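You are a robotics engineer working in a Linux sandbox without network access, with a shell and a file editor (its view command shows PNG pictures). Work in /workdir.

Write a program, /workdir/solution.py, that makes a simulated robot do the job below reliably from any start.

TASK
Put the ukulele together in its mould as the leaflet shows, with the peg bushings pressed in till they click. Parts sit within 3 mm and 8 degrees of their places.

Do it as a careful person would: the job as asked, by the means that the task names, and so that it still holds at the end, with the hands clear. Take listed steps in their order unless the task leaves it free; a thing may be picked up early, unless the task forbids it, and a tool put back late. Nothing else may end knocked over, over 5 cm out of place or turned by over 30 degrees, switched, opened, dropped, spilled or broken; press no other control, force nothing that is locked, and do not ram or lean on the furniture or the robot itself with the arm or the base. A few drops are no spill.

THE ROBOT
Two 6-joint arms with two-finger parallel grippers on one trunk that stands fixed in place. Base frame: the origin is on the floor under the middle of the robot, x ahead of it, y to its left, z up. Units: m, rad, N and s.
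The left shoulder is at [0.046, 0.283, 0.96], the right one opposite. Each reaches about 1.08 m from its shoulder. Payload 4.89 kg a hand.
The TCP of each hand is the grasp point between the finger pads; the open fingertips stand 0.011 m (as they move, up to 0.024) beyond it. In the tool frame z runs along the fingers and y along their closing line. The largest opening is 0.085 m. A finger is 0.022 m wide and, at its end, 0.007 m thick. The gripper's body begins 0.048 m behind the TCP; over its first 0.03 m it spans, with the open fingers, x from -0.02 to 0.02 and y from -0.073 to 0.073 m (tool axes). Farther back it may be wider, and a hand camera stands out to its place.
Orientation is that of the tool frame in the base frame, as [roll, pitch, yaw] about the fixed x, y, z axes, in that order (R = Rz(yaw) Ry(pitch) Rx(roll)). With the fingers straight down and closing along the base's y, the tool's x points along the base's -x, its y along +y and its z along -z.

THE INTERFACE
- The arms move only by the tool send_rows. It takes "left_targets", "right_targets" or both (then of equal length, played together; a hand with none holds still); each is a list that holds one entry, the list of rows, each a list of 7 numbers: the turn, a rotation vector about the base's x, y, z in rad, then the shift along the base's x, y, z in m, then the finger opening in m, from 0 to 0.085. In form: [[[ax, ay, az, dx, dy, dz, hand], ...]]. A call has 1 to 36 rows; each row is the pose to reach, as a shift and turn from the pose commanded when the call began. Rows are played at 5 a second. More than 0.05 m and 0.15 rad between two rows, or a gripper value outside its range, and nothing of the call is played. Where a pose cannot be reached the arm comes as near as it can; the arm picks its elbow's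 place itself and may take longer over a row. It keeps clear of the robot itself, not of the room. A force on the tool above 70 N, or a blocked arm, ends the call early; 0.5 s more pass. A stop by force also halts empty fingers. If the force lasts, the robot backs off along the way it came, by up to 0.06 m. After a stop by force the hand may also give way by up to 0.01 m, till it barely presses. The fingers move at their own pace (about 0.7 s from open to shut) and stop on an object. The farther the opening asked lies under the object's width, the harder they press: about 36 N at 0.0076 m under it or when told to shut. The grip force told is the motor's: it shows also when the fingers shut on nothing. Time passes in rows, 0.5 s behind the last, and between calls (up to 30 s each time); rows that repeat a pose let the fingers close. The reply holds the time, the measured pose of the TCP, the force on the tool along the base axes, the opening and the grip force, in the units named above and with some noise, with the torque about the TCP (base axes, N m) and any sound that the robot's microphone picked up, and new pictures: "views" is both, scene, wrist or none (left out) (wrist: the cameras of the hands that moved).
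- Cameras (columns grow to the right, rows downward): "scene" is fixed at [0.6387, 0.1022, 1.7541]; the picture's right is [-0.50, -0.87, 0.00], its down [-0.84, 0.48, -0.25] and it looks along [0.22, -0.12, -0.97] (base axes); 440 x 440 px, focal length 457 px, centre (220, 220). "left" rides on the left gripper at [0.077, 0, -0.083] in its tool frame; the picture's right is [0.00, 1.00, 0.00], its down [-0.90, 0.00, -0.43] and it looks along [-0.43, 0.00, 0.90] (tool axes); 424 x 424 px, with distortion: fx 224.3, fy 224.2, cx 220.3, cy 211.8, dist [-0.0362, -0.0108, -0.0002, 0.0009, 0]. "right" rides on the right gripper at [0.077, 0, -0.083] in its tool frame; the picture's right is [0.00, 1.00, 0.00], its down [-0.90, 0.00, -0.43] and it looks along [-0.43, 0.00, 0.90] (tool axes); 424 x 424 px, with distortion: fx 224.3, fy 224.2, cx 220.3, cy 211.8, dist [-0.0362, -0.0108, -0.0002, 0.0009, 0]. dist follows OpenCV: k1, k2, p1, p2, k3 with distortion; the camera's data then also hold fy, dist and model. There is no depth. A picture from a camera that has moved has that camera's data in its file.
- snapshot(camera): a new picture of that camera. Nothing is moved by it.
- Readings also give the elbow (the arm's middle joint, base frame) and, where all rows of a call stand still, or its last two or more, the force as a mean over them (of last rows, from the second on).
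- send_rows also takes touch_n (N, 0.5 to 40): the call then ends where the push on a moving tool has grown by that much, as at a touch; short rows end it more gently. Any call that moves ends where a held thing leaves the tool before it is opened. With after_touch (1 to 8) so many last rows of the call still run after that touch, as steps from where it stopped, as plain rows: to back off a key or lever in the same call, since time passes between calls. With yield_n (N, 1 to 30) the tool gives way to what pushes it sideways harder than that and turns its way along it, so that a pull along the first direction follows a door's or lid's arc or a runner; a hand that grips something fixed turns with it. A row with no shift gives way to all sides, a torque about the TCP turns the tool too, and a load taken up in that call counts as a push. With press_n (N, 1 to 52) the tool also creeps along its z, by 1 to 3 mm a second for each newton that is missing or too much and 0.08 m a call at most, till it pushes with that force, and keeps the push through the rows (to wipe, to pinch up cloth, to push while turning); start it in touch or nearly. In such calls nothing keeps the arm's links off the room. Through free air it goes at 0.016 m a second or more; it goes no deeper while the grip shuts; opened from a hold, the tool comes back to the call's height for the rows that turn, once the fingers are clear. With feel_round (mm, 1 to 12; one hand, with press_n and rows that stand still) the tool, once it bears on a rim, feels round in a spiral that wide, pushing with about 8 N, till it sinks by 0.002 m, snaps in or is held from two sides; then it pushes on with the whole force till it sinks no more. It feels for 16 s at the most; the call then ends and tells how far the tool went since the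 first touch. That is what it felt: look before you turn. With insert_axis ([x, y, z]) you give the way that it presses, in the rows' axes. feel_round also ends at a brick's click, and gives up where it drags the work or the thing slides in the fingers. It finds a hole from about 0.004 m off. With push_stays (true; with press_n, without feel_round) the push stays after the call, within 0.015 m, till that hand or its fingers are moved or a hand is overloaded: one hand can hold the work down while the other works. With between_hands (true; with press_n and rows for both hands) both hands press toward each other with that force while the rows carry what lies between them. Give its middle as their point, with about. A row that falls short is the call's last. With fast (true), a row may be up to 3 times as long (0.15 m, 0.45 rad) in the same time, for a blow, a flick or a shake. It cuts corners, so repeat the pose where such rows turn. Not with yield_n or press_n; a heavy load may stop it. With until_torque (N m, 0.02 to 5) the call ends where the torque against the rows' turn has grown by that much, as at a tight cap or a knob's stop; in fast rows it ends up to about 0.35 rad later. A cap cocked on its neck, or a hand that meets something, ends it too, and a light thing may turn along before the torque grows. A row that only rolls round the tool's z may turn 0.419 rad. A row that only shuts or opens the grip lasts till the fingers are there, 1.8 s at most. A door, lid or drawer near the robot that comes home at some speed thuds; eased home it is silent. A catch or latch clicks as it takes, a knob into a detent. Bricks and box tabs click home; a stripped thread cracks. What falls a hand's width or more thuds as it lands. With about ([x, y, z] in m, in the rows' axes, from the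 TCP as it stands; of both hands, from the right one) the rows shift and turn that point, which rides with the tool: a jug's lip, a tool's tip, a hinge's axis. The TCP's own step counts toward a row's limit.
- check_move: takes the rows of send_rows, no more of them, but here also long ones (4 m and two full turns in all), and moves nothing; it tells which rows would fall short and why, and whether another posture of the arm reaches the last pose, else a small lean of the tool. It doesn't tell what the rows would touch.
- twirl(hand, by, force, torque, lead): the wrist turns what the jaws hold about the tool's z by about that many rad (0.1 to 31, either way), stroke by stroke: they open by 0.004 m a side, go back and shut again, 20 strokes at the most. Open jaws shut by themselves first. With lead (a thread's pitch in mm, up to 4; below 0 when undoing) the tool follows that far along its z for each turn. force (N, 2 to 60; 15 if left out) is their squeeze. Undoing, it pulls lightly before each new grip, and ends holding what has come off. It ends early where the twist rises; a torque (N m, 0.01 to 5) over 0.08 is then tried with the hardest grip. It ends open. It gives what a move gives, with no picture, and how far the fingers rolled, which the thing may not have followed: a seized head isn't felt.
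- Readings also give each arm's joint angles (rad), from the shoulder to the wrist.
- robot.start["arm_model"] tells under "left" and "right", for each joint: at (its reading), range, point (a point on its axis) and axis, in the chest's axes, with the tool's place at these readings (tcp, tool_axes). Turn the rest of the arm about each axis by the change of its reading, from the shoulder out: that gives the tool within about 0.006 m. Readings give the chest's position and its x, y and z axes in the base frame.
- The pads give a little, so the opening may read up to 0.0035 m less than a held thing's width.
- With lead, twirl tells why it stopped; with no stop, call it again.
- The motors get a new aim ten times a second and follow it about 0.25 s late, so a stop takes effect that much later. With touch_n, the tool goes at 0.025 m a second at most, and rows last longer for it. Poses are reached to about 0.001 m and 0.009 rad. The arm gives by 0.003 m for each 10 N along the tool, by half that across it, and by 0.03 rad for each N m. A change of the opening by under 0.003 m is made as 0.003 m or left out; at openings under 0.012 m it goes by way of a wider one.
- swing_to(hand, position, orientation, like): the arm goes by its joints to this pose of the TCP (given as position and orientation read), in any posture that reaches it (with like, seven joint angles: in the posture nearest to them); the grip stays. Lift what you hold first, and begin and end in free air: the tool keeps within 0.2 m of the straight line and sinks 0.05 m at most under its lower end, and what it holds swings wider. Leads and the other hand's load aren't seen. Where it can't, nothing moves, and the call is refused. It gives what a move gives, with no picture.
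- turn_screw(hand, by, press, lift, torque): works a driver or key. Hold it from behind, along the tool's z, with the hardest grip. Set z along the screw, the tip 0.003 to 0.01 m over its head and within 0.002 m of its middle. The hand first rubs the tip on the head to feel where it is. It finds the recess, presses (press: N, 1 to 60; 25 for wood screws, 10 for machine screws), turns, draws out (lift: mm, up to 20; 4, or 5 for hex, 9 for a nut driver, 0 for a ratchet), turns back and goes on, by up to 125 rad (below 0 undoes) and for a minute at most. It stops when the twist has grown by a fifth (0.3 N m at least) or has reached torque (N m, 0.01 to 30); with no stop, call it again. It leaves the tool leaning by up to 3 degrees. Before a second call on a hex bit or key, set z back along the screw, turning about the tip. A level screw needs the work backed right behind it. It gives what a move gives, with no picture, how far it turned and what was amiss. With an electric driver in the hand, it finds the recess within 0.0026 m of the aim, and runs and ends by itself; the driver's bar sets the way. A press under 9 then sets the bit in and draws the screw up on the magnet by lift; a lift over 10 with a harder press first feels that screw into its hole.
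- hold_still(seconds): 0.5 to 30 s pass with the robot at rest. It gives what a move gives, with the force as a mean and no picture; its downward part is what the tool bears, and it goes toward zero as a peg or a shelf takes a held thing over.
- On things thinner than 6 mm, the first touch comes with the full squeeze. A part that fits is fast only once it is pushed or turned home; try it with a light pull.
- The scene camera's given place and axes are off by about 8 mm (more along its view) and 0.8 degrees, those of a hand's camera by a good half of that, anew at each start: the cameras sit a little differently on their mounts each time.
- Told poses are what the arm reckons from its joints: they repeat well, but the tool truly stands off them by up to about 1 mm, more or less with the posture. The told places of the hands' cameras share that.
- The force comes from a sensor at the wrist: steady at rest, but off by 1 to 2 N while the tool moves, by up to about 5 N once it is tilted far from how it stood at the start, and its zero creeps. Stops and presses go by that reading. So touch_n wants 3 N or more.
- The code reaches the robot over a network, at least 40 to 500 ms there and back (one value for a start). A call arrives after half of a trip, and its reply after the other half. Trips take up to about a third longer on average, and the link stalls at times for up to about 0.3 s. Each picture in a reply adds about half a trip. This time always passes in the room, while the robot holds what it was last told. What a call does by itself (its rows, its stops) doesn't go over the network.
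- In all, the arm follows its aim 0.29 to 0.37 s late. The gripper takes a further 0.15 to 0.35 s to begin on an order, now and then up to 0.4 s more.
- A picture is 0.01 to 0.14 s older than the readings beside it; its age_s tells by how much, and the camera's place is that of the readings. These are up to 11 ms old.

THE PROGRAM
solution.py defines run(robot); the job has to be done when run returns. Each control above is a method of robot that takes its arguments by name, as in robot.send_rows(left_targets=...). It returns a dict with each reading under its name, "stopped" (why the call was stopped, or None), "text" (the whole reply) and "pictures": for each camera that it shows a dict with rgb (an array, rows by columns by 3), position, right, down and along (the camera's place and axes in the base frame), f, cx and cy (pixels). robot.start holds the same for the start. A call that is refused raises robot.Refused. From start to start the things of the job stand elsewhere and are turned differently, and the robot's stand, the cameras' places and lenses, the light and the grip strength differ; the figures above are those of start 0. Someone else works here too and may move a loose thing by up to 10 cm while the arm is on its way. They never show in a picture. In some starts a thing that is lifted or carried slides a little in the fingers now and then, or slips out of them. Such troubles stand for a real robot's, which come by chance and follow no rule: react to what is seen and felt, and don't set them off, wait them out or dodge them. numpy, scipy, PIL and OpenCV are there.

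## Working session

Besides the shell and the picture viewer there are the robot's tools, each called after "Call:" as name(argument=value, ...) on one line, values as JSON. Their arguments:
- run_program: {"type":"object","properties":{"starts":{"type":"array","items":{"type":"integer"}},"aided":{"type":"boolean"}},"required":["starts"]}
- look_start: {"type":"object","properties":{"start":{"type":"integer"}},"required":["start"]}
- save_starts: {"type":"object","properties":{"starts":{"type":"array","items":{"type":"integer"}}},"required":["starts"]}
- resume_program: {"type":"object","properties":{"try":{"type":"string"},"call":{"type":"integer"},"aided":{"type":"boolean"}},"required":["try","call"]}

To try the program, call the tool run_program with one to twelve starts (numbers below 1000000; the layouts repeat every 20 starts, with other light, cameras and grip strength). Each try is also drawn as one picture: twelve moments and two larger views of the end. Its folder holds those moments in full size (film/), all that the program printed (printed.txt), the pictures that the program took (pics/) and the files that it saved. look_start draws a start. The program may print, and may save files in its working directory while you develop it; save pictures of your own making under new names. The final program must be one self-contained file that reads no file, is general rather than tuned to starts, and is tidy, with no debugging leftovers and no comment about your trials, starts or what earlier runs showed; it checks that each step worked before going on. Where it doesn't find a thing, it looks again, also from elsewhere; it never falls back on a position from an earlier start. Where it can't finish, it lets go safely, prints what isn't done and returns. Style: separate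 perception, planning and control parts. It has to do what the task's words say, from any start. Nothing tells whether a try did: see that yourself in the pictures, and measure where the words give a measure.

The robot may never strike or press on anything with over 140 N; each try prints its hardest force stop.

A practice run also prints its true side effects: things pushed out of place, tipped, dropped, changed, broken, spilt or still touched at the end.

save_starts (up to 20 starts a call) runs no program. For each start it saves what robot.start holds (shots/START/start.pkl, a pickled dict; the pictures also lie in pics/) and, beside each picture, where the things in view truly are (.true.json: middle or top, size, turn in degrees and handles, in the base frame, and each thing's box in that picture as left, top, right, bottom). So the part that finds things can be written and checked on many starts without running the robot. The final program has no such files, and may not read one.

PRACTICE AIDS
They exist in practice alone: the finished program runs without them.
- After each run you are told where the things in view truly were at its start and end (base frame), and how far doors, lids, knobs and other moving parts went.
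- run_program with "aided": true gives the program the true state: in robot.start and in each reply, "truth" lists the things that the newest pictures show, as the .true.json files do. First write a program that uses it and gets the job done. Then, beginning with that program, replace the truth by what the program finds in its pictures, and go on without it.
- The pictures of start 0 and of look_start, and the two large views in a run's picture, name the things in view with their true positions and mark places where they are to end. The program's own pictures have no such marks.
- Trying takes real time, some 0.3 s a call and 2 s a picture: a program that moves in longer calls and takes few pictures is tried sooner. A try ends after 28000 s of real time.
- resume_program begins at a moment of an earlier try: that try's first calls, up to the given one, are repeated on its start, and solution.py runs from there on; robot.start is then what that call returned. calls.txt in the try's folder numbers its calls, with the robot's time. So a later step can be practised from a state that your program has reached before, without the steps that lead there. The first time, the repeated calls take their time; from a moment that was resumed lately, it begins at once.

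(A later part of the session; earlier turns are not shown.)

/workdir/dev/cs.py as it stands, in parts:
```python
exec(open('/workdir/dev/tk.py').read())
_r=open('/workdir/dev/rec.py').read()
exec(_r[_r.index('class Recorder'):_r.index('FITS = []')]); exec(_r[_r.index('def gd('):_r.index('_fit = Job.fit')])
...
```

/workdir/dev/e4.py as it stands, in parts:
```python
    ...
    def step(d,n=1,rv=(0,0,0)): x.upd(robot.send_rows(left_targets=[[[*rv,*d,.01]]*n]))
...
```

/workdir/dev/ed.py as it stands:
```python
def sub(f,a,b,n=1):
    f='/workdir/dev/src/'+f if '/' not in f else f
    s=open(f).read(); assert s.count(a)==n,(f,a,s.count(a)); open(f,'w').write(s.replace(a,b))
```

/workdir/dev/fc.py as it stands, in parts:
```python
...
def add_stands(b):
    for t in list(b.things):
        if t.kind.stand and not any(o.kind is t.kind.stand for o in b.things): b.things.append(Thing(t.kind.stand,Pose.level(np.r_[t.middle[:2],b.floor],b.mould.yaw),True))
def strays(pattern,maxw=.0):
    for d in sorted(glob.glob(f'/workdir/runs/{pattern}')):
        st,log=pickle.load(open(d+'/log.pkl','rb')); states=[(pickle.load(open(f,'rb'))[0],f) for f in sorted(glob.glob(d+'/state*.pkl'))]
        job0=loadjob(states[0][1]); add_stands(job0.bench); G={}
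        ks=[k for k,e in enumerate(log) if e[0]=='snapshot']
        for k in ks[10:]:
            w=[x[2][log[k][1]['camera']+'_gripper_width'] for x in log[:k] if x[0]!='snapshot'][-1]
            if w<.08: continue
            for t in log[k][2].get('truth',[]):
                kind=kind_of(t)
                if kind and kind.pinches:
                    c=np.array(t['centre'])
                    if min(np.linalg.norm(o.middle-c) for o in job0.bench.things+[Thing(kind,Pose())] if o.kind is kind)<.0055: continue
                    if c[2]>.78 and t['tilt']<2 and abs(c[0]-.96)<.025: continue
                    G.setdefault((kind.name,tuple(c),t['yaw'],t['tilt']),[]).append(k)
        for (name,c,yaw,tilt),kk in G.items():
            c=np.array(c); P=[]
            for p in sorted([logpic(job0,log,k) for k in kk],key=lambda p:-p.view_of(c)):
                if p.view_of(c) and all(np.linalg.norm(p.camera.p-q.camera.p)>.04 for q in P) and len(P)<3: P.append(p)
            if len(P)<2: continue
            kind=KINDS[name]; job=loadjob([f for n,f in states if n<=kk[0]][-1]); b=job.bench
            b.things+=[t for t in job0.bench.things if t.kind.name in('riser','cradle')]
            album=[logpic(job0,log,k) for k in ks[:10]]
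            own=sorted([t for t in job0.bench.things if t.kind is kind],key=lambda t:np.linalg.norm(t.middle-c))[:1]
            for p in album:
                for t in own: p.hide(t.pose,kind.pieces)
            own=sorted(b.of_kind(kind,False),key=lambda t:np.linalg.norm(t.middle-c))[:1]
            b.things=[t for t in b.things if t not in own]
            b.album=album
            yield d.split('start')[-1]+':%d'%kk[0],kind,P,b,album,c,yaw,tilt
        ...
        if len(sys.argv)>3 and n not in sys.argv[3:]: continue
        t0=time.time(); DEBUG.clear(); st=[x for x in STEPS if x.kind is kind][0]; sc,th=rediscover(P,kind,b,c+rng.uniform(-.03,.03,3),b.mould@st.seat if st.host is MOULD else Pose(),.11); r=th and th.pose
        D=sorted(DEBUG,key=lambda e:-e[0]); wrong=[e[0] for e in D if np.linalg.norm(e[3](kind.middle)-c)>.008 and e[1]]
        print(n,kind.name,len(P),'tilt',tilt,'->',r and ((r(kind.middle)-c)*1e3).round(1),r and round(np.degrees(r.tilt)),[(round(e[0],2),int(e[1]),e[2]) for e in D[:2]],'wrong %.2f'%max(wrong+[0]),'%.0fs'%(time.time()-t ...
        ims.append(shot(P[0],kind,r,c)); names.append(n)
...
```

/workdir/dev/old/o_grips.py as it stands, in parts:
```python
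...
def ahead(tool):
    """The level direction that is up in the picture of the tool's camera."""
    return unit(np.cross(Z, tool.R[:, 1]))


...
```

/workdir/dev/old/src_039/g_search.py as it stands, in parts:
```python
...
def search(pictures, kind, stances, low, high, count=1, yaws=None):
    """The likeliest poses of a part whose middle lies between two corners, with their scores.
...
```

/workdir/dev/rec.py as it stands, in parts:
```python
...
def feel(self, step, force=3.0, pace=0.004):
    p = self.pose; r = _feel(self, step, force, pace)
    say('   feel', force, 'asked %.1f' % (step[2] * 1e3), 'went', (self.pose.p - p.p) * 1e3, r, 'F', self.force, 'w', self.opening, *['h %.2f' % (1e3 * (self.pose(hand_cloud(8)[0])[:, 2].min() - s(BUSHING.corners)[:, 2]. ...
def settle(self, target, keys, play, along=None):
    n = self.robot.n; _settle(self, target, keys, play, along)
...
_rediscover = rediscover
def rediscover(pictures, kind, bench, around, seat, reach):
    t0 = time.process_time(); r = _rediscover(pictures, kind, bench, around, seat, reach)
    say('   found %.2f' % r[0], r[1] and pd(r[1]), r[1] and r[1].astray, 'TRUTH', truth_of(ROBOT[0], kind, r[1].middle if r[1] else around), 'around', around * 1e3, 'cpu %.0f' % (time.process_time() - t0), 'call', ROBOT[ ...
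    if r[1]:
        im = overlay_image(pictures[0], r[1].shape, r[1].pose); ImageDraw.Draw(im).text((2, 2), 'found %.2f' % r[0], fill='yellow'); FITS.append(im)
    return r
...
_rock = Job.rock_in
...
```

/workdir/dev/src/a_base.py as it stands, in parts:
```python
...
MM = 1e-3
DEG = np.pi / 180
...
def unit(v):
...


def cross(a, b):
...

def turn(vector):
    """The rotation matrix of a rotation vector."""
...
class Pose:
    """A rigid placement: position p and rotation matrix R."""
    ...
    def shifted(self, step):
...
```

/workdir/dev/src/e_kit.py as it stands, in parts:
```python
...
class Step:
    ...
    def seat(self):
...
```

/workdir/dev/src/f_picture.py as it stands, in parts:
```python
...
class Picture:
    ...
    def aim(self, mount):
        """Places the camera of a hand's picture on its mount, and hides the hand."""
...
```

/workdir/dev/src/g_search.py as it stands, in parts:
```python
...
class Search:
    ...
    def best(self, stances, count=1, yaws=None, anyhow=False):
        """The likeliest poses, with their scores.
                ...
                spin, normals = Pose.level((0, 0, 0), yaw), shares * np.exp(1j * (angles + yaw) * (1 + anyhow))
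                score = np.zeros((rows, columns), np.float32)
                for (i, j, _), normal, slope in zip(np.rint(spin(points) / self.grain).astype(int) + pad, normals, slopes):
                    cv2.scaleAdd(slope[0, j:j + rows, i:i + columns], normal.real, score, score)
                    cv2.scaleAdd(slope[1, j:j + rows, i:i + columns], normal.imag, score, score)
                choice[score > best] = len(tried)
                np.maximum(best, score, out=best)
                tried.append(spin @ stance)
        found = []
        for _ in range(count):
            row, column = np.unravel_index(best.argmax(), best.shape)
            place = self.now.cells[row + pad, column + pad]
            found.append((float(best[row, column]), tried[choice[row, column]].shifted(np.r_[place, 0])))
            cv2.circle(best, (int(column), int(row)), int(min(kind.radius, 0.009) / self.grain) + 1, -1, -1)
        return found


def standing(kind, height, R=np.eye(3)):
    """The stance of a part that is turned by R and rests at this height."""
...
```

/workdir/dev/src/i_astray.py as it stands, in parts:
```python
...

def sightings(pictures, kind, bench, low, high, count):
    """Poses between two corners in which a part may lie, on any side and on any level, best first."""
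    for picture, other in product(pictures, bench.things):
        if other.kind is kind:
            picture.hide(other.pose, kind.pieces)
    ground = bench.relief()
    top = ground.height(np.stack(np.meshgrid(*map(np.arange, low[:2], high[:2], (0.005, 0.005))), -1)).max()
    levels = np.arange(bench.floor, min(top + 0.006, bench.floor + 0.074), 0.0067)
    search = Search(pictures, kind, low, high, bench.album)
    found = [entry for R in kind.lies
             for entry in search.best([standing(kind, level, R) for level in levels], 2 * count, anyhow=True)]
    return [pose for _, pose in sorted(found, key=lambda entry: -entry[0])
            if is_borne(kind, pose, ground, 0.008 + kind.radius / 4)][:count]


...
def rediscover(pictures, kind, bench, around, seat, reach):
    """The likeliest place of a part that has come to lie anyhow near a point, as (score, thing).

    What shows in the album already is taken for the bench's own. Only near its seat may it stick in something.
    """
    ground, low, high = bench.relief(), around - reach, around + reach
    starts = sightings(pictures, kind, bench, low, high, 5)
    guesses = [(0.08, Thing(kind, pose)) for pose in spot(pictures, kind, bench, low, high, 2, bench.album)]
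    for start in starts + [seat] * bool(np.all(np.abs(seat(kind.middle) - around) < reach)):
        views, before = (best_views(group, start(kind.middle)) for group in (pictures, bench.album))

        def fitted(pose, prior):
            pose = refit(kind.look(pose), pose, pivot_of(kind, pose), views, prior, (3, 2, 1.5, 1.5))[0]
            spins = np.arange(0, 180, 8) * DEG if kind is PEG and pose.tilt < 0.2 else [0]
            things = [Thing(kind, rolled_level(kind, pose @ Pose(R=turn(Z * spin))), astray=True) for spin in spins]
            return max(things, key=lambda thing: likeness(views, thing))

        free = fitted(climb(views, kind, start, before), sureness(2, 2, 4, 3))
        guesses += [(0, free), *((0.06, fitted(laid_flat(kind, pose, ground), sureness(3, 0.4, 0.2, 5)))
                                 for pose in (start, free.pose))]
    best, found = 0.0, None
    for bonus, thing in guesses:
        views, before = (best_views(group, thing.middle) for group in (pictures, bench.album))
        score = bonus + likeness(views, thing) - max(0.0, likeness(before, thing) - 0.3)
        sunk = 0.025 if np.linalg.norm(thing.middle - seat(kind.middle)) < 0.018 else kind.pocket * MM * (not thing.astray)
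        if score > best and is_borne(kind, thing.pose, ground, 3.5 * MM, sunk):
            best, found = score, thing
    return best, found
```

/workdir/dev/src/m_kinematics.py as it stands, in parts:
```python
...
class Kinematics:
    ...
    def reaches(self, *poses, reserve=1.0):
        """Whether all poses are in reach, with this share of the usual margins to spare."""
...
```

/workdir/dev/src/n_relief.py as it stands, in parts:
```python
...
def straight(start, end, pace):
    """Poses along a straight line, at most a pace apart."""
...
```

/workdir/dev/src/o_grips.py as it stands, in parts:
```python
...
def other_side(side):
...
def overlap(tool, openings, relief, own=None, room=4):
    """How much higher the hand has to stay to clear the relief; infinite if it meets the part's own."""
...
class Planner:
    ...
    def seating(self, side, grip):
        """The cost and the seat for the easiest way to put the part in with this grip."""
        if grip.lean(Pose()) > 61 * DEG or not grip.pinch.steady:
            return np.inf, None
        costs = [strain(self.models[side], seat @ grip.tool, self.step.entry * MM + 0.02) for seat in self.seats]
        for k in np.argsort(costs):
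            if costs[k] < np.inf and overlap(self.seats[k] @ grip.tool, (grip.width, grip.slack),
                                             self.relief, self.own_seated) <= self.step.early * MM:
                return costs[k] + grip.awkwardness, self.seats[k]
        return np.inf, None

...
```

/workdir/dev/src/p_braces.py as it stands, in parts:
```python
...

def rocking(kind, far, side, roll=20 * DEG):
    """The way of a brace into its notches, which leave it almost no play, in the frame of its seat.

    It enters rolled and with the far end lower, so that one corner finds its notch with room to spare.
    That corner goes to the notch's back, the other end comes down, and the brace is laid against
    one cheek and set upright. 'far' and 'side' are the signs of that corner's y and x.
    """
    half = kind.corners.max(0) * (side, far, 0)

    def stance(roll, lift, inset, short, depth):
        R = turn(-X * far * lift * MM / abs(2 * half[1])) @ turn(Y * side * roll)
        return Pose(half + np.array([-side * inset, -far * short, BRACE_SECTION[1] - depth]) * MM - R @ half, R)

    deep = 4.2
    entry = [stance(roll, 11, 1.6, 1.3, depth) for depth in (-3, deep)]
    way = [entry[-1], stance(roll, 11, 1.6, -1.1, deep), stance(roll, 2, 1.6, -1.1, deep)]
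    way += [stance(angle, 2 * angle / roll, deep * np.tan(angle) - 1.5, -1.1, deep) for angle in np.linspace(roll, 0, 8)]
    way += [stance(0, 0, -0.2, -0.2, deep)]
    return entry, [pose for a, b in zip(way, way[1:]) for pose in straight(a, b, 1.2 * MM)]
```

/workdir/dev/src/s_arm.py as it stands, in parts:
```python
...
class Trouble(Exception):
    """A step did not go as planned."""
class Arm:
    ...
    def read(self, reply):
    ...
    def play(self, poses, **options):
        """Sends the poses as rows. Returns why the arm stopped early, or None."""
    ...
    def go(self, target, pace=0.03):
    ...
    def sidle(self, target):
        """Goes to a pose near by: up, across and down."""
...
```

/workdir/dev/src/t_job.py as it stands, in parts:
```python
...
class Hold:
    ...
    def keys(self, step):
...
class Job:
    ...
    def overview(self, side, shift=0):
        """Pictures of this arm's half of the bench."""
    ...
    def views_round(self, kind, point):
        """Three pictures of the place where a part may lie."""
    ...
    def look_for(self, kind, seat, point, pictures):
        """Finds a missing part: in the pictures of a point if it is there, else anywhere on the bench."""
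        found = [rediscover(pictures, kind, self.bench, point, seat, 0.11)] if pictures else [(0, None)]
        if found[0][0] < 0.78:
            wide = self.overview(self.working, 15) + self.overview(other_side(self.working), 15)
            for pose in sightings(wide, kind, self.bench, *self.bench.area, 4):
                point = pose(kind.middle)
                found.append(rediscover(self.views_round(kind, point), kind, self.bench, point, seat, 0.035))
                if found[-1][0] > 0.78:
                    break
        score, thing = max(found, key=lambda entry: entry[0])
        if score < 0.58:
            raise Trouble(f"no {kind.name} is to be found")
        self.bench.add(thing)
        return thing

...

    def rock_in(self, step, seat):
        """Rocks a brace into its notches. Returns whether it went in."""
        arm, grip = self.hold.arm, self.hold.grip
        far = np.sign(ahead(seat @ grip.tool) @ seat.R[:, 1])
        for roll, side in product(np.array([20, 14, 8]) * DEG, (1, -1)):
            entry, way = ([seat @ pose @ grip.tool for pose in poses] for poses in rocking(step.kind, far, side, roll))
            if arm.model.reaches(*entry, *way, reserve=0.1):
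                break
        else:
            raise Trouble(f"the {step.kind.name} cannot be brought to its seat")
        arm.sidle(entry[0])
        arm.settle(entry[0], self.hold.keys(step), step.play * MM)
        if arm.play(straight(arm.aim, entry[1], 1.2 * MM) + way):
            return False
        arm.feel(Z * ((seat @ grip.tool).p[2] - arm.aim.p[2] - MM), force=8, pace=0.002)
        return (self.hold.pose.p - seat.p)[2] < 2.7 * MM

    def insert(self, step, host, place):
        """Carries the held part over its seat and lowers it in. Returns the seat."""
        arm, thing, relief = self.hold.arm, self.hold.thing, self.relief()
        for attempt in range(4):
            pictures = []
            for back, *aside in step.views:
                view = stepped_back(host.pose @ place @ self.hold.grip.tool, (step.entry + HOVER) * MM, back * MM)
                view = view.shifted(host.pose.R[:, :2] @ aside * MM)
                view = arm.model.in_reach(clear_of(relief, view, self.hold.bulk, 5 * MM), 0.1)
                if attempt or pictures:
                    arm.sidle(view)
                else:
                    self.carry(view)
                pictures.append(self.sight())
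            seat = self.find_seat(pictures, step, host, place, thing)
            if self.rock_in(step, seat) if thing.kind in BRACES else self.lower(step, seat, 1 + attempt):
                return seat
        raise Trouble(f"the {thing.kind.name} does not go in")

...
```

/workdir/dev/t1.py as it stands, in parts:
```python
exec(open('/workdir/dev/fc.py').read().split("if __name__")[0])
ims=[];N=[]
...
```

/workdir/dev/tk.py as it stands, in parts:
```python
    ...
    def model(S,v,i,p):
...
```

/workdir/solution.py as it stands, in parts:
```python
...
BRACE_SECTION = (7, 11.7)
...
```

```bash
cd /workdir/dev; python - <<'E'
exec(open('ed.py').read())
s=open('src/p_braces.py').read()
s=s[:s.index('def rocking(')]+'''def rocking(kind, far, side, roll, short):
    """The way of a brace into its notches, which leave it almost no play, in the frame of its seat.

    It enters rolled, 'short' of its place and with the far end lower, so that one corner finds its notch with
    room to spare. From the notch's back, the other end comes down, and the brace is laid against
    one cheek and set upright. 'far' and 'side' are the signs of that corner's y and x.
    """
    half = kind.corners.max(0) * (side, far, 0)

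    def stance(roll, lift, inset, short, depth):
        R = turn(-X * far * lift * MM / abs(2 * half[1])) @ turn(Y * side * roll)
        return Pose(half + np.array([-side * inset, -far * short, BRACE_SECTION[1] - depth]) * MM - R @ half, R)

    deep = 4.2
    entry = [stance(roll, 11, 1.6, short, depth) for depth in (-3, 3.3)]
    way = [stance(roll, 11, 1.6, 0, 3.3), stance(roll, 11, 1.6, 0, deep), stance(roll, 2, 1.6, 0, deep)]
    way += [stance(angle, 2 * angle / roll, deep * np.tan(angle) - 1.5, 0, deep) for angle in np.linspace(roll, 0, 8)]
    return entry, way + [stance(0, 0, -0.2, 0.4, deep)]


def plan_rocking(model, kind, seat, grip, short=2.0):
    """The tool poses by which a brace enters and is rocked in, and the way to its far end; None if out of reach."""
    far = np.sign(ahead(seat @ grip.tool) @ seat.R[:, 1])
    for roll, side in product(np.array([20, 14, 8]) * DEG, (1, -1)):
        entry, way = ([seat @ pose @ grip.tool for pose in poses] for poses in rocking(kind, far, side, roll, short))
        if model.reaches(*entry, *way, reserve=0.1):
            return entry, way, seat.R[:, 1] * far
    return None
'''
open('src/p_braces.py','w').write(s)
s=open('src/t_job.py').read()
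a,b=s.index('    def rock_in('),s.index('    def insert(')
s=s[:a]+'''    def rock_in(self, step, seat, short):
        """Rocks a brace into its notches, feeling for the far one's back. Returns whether it went in."""
        arm, grip = self.hold.arm, self.hold.grip
        plan = plan_rocking(arm.model, step.kind, seat, grip, short)
        if not plan:
            raise Trouble(f"the {step.kind.name} cannot be brought to its seat")
        entry, way, onward = plan
        arm.sidle(entry[0])
        arm.settle(entry[0], self.hold.keys(step), step.play * MM)
        arm.go(entry[1], 1.2 * MM)
        if not arm.feel(onward * (short + 2.5) * MM, force=4, pace=MM):
            return False
        miss = onward * (onward @ (arm.pose.p - way[0].p))
        if arm.play([pose.shifted(miss) for a, b in zip(way, way[1:]) for pose in straight(a, b, 1.2 * MM)]):
            return False
        bears = arm.feel(Z * ((seat @ grip.tool).p[2] - arm.aim.p[2] - 4.5 * MM), force=7, pace=0.002)
        return bears and -2 * MM < (self.hold.pose.p - seat.p)[2] < 4 * MM

'''+s[b:]
open('src/t_job.py','w').write(s)
sub('t_job.py','''        for attempt in range(4):
            pictures = []''','''        for attempt, short in enumerate((2.0, 3.2, 0.8, 2.0)):
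            pictures = []''')
sub('t_job.py','self.rock_in(step, seat) if','self.rock_in(step, seat, short) if')
sub('o_grips.py','''        for k in np.argsort(costs):
            if costs[k] < np.inf and overlap(self.seats[k] @ grip.tool, (grip.width, grip.slack),
                                             self.relief, self.own_seated) <= self.step.early * MM:
                return costs[k] + grip.awkwardness, self.seats[k]
''','''        for cost, seat in sorted(zip(costs, self.seats), key=lambda entry: entry[0]):
            if (cost < np.inf
                    and overlap(seat @ grip.tool, (grip.width, grip.slack), self.relief, self.own_seated) <= self.step.early * MM
                    and (self.kind not in BRACES or plan_rocking(self.models[side], self.kind, seat.shifted(X * 3 * MM), grip))):
                return cost + grip.awkwardness, seat
''')
sub('i_astray.py','''def sightings(pictures, kind, bench, low, high, count):
    """Poses between two corners in which a part may lie, on any side and on any level, best first."""''','''def leanings(kind):
    """The turns in which a part may lie with one end propped up."""
    sizes = np.ptp(kind.corners, axis=0)
    signs = (1,) if kind.turns == 2 and not kind.is_round else (1, -1)
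    for R, sign in product(kind.lies, signs):
        along = R[:, sizes.argmax()]
        for rise in np.arange(0.013, min(0.6 * sizes.max(), 0.075), 0.014) if abs(along[2]) < 0.5 else ():
            yield turn(unit(cross(Z, along)) * sign * np.arcsin(rise / sizes.max())) @ R


def sightings(pictures, kind, bench, low, high, count, leaning=False):
    """Poses between two corners in which a part may lie or lean, on any side and on any level, best first."""''')
sub('i_astray.py','''    found = [entry for R in kind.lies
             for entry in search.best([standing(kind, level, R) for level in levels], 2 * count, anyhow=True)]
''','''    found = []
    for R in leanings(kind) if leaning else kind.lies:
        stances = [standing(kind, level, R) for level in levels[::1 + leaning]]
        stances = [stance for stance in stances if stance(kind.middle)[2] < top + 0.03]
        found += search.best(stances, 2 * count, anyhow=True) if stances else []
''')
sub('i_astray.py','''def rediscover(pictures, kind, bench, around, seat, reach):''','''def rediscover(pictures, kind, bench, around, seat, reach, leaning=False):''')
sub('i_astray.py','''    starts = sightings(pictures, kind, bench, low, high, 5)
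''','''    starts = sightings(pictures, kind, bench, low, high, 5, leaning)
''')
sub('t_job.py','''        found = [rediscover(pictures, kind, self.bench, point, seat, 0.11)] if pictures else [(0, None)]
        if found[0][0] < 0.78:
            wide = self.overview(self.working, 15) + self.overview(other_side(self.working), 15)
            for pose in sightings(wide, kind, self.bench, *self.bench.area, 4):
                point = pose(kind.middle)
                found.append(rediscover(self.views_round(kind, point), kind, self.bench, point, seat, 0.035))
                if found[-1][0] > 0.78:
                    break
        score, thing = max(found, key=lambda entry: entry[0])
''','''        found = [best_find(pictures, kind, self.bench, point, seat, 0.11)] if pictures else [(0, None)]
        if found[0][0] < SURE:
            wide = self.overview(self.working, 15) + self.overview(other_side(self.working), 15)
            for pose in sightings(wide, kind, self.bench, *self.bench.area, 4):
                point = pose(kind.middle)
                found.append(best_find(self.views_round(kind, point), kind, self.bench, point, seat, 0.035))
                if found[-1][0] > SURE:
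                    break
        score, thing = max(found, key=lambda entry: entry[0])
''')
sub('t_job.py','if score < 0.58:','if score < LIKELY:')
open('src/i_astray.py','a').write('''

def best_find(*search):
    """As rediscover, but unless the part plainly lies flat it may also lean on something."""
    flat = rediscover(*search)
    return flat if flat[0] > PLAIN else max(flat, rediscover(*search, leaning=True), key=lambda entry: entry[0])
''')
s=open('src/i_astray.py').read()
open('src/i_astray.py','w').write('''

# How well a part that is found anew has to match: plainly, surely, and at the least.
PLAIN, SURE, LIKELY = 0.88, 0.73, 0.58
'''+s)
sub('/workdir/dev/rec.py','''def rediscover(pictures, kind, bench, around, seat, reach):
    t0 = time.process_time(); r = _rediscover(pictures, kind, bench, around, seat, reach)''','''def rediscover(pictures, kind, bench, around, seat, reach, leaning=False):
    t0 = time.process_time(); r = _rediscover(pictures, kind, bench, around, seat, reach, leaning)''')
sub('/workdir/dev/rec.py','''def rock_in(self, step, seat):
    r = _rock(self, step, seat);''','''def rock_in(self, step, seat, short):
    r = _rock(self, step, seat, short);''')
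sub('/workdir/dev/fc.py','DEBUG.clear(); ','')
sub('/workdir/dev/fc.py','sc,th=rediscover(','sc,th=best_find(')
sub('/workdir/dev/fc.py','''        D=sorted(DEBUG,key=lambda e:-e[0]); wrong=[e[0] for e in D if np.linalg.norm(e[3](kind.middle)-c)>.008 and e[1]]
''','')
sub('/workdir/dev/fc.py',''',[(round(e[0],2),int(e[1]),e[2]) for e in D[:2]],'wrong %.2f'%max(wrong+[0])''',''',round(sc,2)''')
sub('/workdir/dev/fc.py','''        if t.kind.stand and not any''','''        if t.kind.stand and not b.homes and not any''')
sub('/workdir/dev/fc.py','''            b.things+=[t for t in job0.bench.things if t.kind.name in('riser','cradle')]
''','')
E
grep -n "leaning" src/*.py | cut -c1-120; (python fc.py '040_start123' b > fc1.out 2>&1 &); python p1.py /workdir/runs/040_start131/state00.pkl | cut -c1-130; sleep 60; cat fc1.out
```

```text
src/i_astray.py:38:def leanings(kind):
src/i_astray.py:48:def sightings(pictures, kind, bench, low, high, count, leaning=False):
src/i_astray.py:58:    for R in leanings(kind) if leaning else kind.lies:
src/i_astray.py:59:        stances = [standing(kind, level, R) for level in levels[::1 + leaning]]
src/i_astray.py:83:def rediscover(pictures, kind, bench, around, seat, reach, leaning=False):
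src/i_astray.py:89:    starts = sightings(pictures, kind, bench, low, high, 5, leaning)
src/i_astray.py:116:    return flat if flat[0] > PLAIN else max(flat, rediscover(*search, leaning=True), key=lambda entr
src/m_kinematics.py:7:def leaning(azimuth, lean, camera_ahead=True):
src/m_kinematics.py:100:        pose = looking(target, distance, leaning(bearing(target - model.base) + swing, lean))
src/p_braces.py:48:    R = rolled @ leaning(-np.pi / 2, lean)
src/p_braces.py:96:            R = leaning(azimuth, lean) @ turn(Z * spin)
0 short brace left A [0 0] w7 lean30 az0 0.3s 0.2s rows 66 step 10 0.10 reach True minclear 5.0 gap med 8 max 68
   fetch rows 37 step 10 0.02 reach True minclear 6.0 gap med 9 max 53 [0.76 0.2  0.76]
1 long brace right A [  0 -10] w7 lean34 az0 2.1s 0.2s rows 56 step 10 0.10 reach True minclear 5.0 gap med 11 max 37
2 soundboard left A [34. 24.] w67 lean38 az-26 0.9s 0.1s rows 47 step 10 0.00 reach True minclear 5.0 gap med 9 max 44
3 tuning peg left A [0 0] w13 lean26 az-30 0.6s 0.2s rows 44 step 10 0.00 reach True minclear 5.0 gap med 6 max 58
4 tuning peg left A [0 0] w13 lean26 az-30 0.2s 0.1s rows 39 step 10 0.00 reach True minclear 5.0 gap med 6 max 54
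5 tuning peg left A [0 0] w13 lean26 az-30 0.3s 0.2s rows 44 step 10 0.00 reach True minclear 5.0 gap med 6 max 55
6 tuning peg left A [0 0] w13 lean18 az-60 0.3s 0.2s rows 48 step 10 0.00 reach True minclear 6.0 gap med 6 max 58
7 neck left A [-115    0] w39 lean38 az-90 0.2s 0.1s rows 15 step 10 0.00 reach True minclear 6.0 gap med 27 max 42
8 peg bushing left A [0 0] w12 lean26 az-30 0.5s 0.3s rows 61 step 10 0.01 reach True minclear 6.0 gap med 13 max 66
9 peg bushing left A [0 0] w12 lean26 az-30 0.3s 0.2s rows 63 step 10 0.02 reach True minclear 6.0 gap med 8 max 67
10 peg bushing left A [0 0] w12 lean26 az-30 0.3s 0.2s rows 68 step 10 0.01 reach True minclear 6.0 gap med 12 max 66
11 peg bushing left A [0 0] w12 lean26 az-30 0.2s 0.2s rows 70 step 10 0.01 reach True minclear 6.0 gap med 9 max 67
12 fretboard left A [0 0] w41 lean42 az-90 0.9s 0.2s rows 50 step 10 0.00 reach True minclear 5.0 gap med 13 max 68
13 bridge right A [0 0] w24 lean26 az0 1.0s 0.2s rows 61 step 10 0.10 reach True minclear 6.0 gap med 7 max 60
14 nut left A [0 0] w4 lean26 az0 0.4s 0.2s rows 56 step 10 0.10 reach True minclear 6.0 gap med 9 max 66
15 saddle right A [0 0] w3 lean26 az0 0.3s 0.1s rows 21 step 10 0.10 reach True minclear 5.0 gap med 13 max 61
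16 bridge pin right A [0 0] w7 lean14 az-15 1.2s 0.2s rows 42 step 10 0.01 reach True minclear 6.0 gap med 6 max 61
17 bridge pin right A [0 0] w7 lean10 az0 0.6s 0.1s rows 38 step 10 0.00 reach True minclear 5.0 gap med 6 max 61
18 bridge pin right A [0 0] w7 lean10 az-30 0.5s 0.1s rows 33 step 10 0.01 reach True minclear 5.0 gap med 6 max 59
19 bridge pin right A [0 0] w7 lean6 az-30 0.3s 0.1s rows 28 step 10 0.01 reach True minclear 5.0 gap med 7 max 61
123:33 short brace 3 tilt 0 -> [-0.3  0.7 -0.9] 0 1.05 7s
123:51 short brace 3 tilt 0 -> [-0.4  0.5 -0.8] 0 1.05 12s
123:69 short brace 3 tilt 70 -> [-1.6 -0.1 -1.3] 78 0.69 26s
123:127 long brace 3 tilt 0 -> [-1.   0.8 -0.7] 0 1.04 8s
123:138 long brace 2 tilt 0 -> [-0.2  0.7 -0.7] 0 1.04 9s
```

```bash
cd /workdir/dev; wc src/*.py; cat fc1.out | tail -30; cat build.sh; cat x3.py; ls
```

```text
   111    379   3244 src/a_base.py
   178    915   7330 src/c_edges.py
    56    412   2402 src/d_hand.py
   323   2280  16879 src/e_kit.py
   158    928   7588 src/f_picture.py
   138    896   7324 src/g_search.py
   281   1756  14021 src/h_bench.py
   116    826   6172 src/i_astray.py
   103    639   4911 src/m_kinematics.py
   100    677   5271 src/n_relief.py
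   273   1843  14077 src/o_grips.py
   133   1020   6731 src/p_braces.py
   154    835   7814 src/s_arm.py
   523   2520  23815 src/t_job.py
  2647  15926 127579 total
123:33 short brace 3 tilt 0 -> [-0.3  0.7 -0.9] 0 1.05 7s
123:51 short brace 3 tilt 0 -> [-0.4  0.5 -0.8] 0 1.05 12s
123:69 short brace 3 tilt 70 -> [-1.6 -0.1 -1.3] 78 0.69 26s
123:127 long brace 3 tilt 0 -> [-1.   0.8 -0.7] 0 1.04 8s
123:138 long brace 2 tilt 0 -> [-0.2  0.7 -0.7] 0 1.04 9s
123:185 long brace 3 tilt 19 -> [ 3.1  2.9 -6. ] 16 0.78 32s
123:204 long brace 3 tilt 20 -> [ 0.2  1.  -1. ] 20 0.96 10s
#!/bin/bash
# build.sh [experiment.py] : concatenates src into solution.py; an experiment file replaces run()
cd /workdir/dev; if [ -n "$1" ]; then cat src/*.py rec.py "$@"; else cat src/*.py; fi > ../solution.py; python -m py_compile ../solution.py && rm -rf ../__pycache__; wc -l ../solution.py
STATE = None; FIRST = 0; LAST = 20
PATIENCE = 3
_print = print
def print(*a):
    say('PRINT', *a)
def run(robot):
    failed = []
    try:
        robot, job = begin(robot, STATE)
        for k, step in list(enumerate(leaflet()))[FIRST:LAST]:
            checkpoint(robot, job, k); say('STEP', k, step.kind.name, 'call', robot.n, 't', robot.t); STEP[0] = k
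            try:
                job.do(step)
            except Exception as e:
                print('TROUBLE', k, e); failed.append(k)
                if not isinstance(e, Trouble): say('CRASH', traceback.format_exc())
                if job.hold or k in (2, 7, 13) or len(failed) > 2: break
            finally:
                flush('fit%02d' % k)
            if robot.t > 2200: break
        job.park(job.arms[job.working])
    except Exception:
        say('CRASH', traceback.format_exc()); _print(traceback.format_exc()[-500:])
    _print('failed', failed)
    robot.save()
b1.py
b10.py
b11.py
b2.py
b3.py
b4.py
b5.py
b6.py
b7.py
b8.py
b9.py
ba.py
build.sh
c1.py
c10.py
c2.py
c3.py
c4.py
c5.py
c6.py
c7.py
c8.py
c9.py
cal0.pkl
cal1.pkl
cal2.pkl
chain.txt
cs.py
d1.out
d1.py
e1.py
e2.py
e3.py
e4.py
e5.py
e_.py
ed.py
f1.py
f2.py
f3.py
fc.py
fc1.out
fs.py
g1.pkl
g1.py
g1b.py
g2.pkl
g2.py
k1.py
k2.py
k3.py
k4.py
k5.py
k6.py
kin.py
mock.py
n1.py
n2.py
n3.py
old
ov.py
p1.py
pg.py
q1.py
q2.py
q3.py
rec.py
sh.py
show.py
src
sv.out
sv.py
t1.py
t2.py
t3.py
t4.py
t5.py
tk.py
tr.py
tr.sh
x1.py
x2.py
x3.py
x4.py
x5.py
xlib.py
z1.py
z2.py
z3.py
z4.py
z5.py
z6.py
z7.py
z8.py
```

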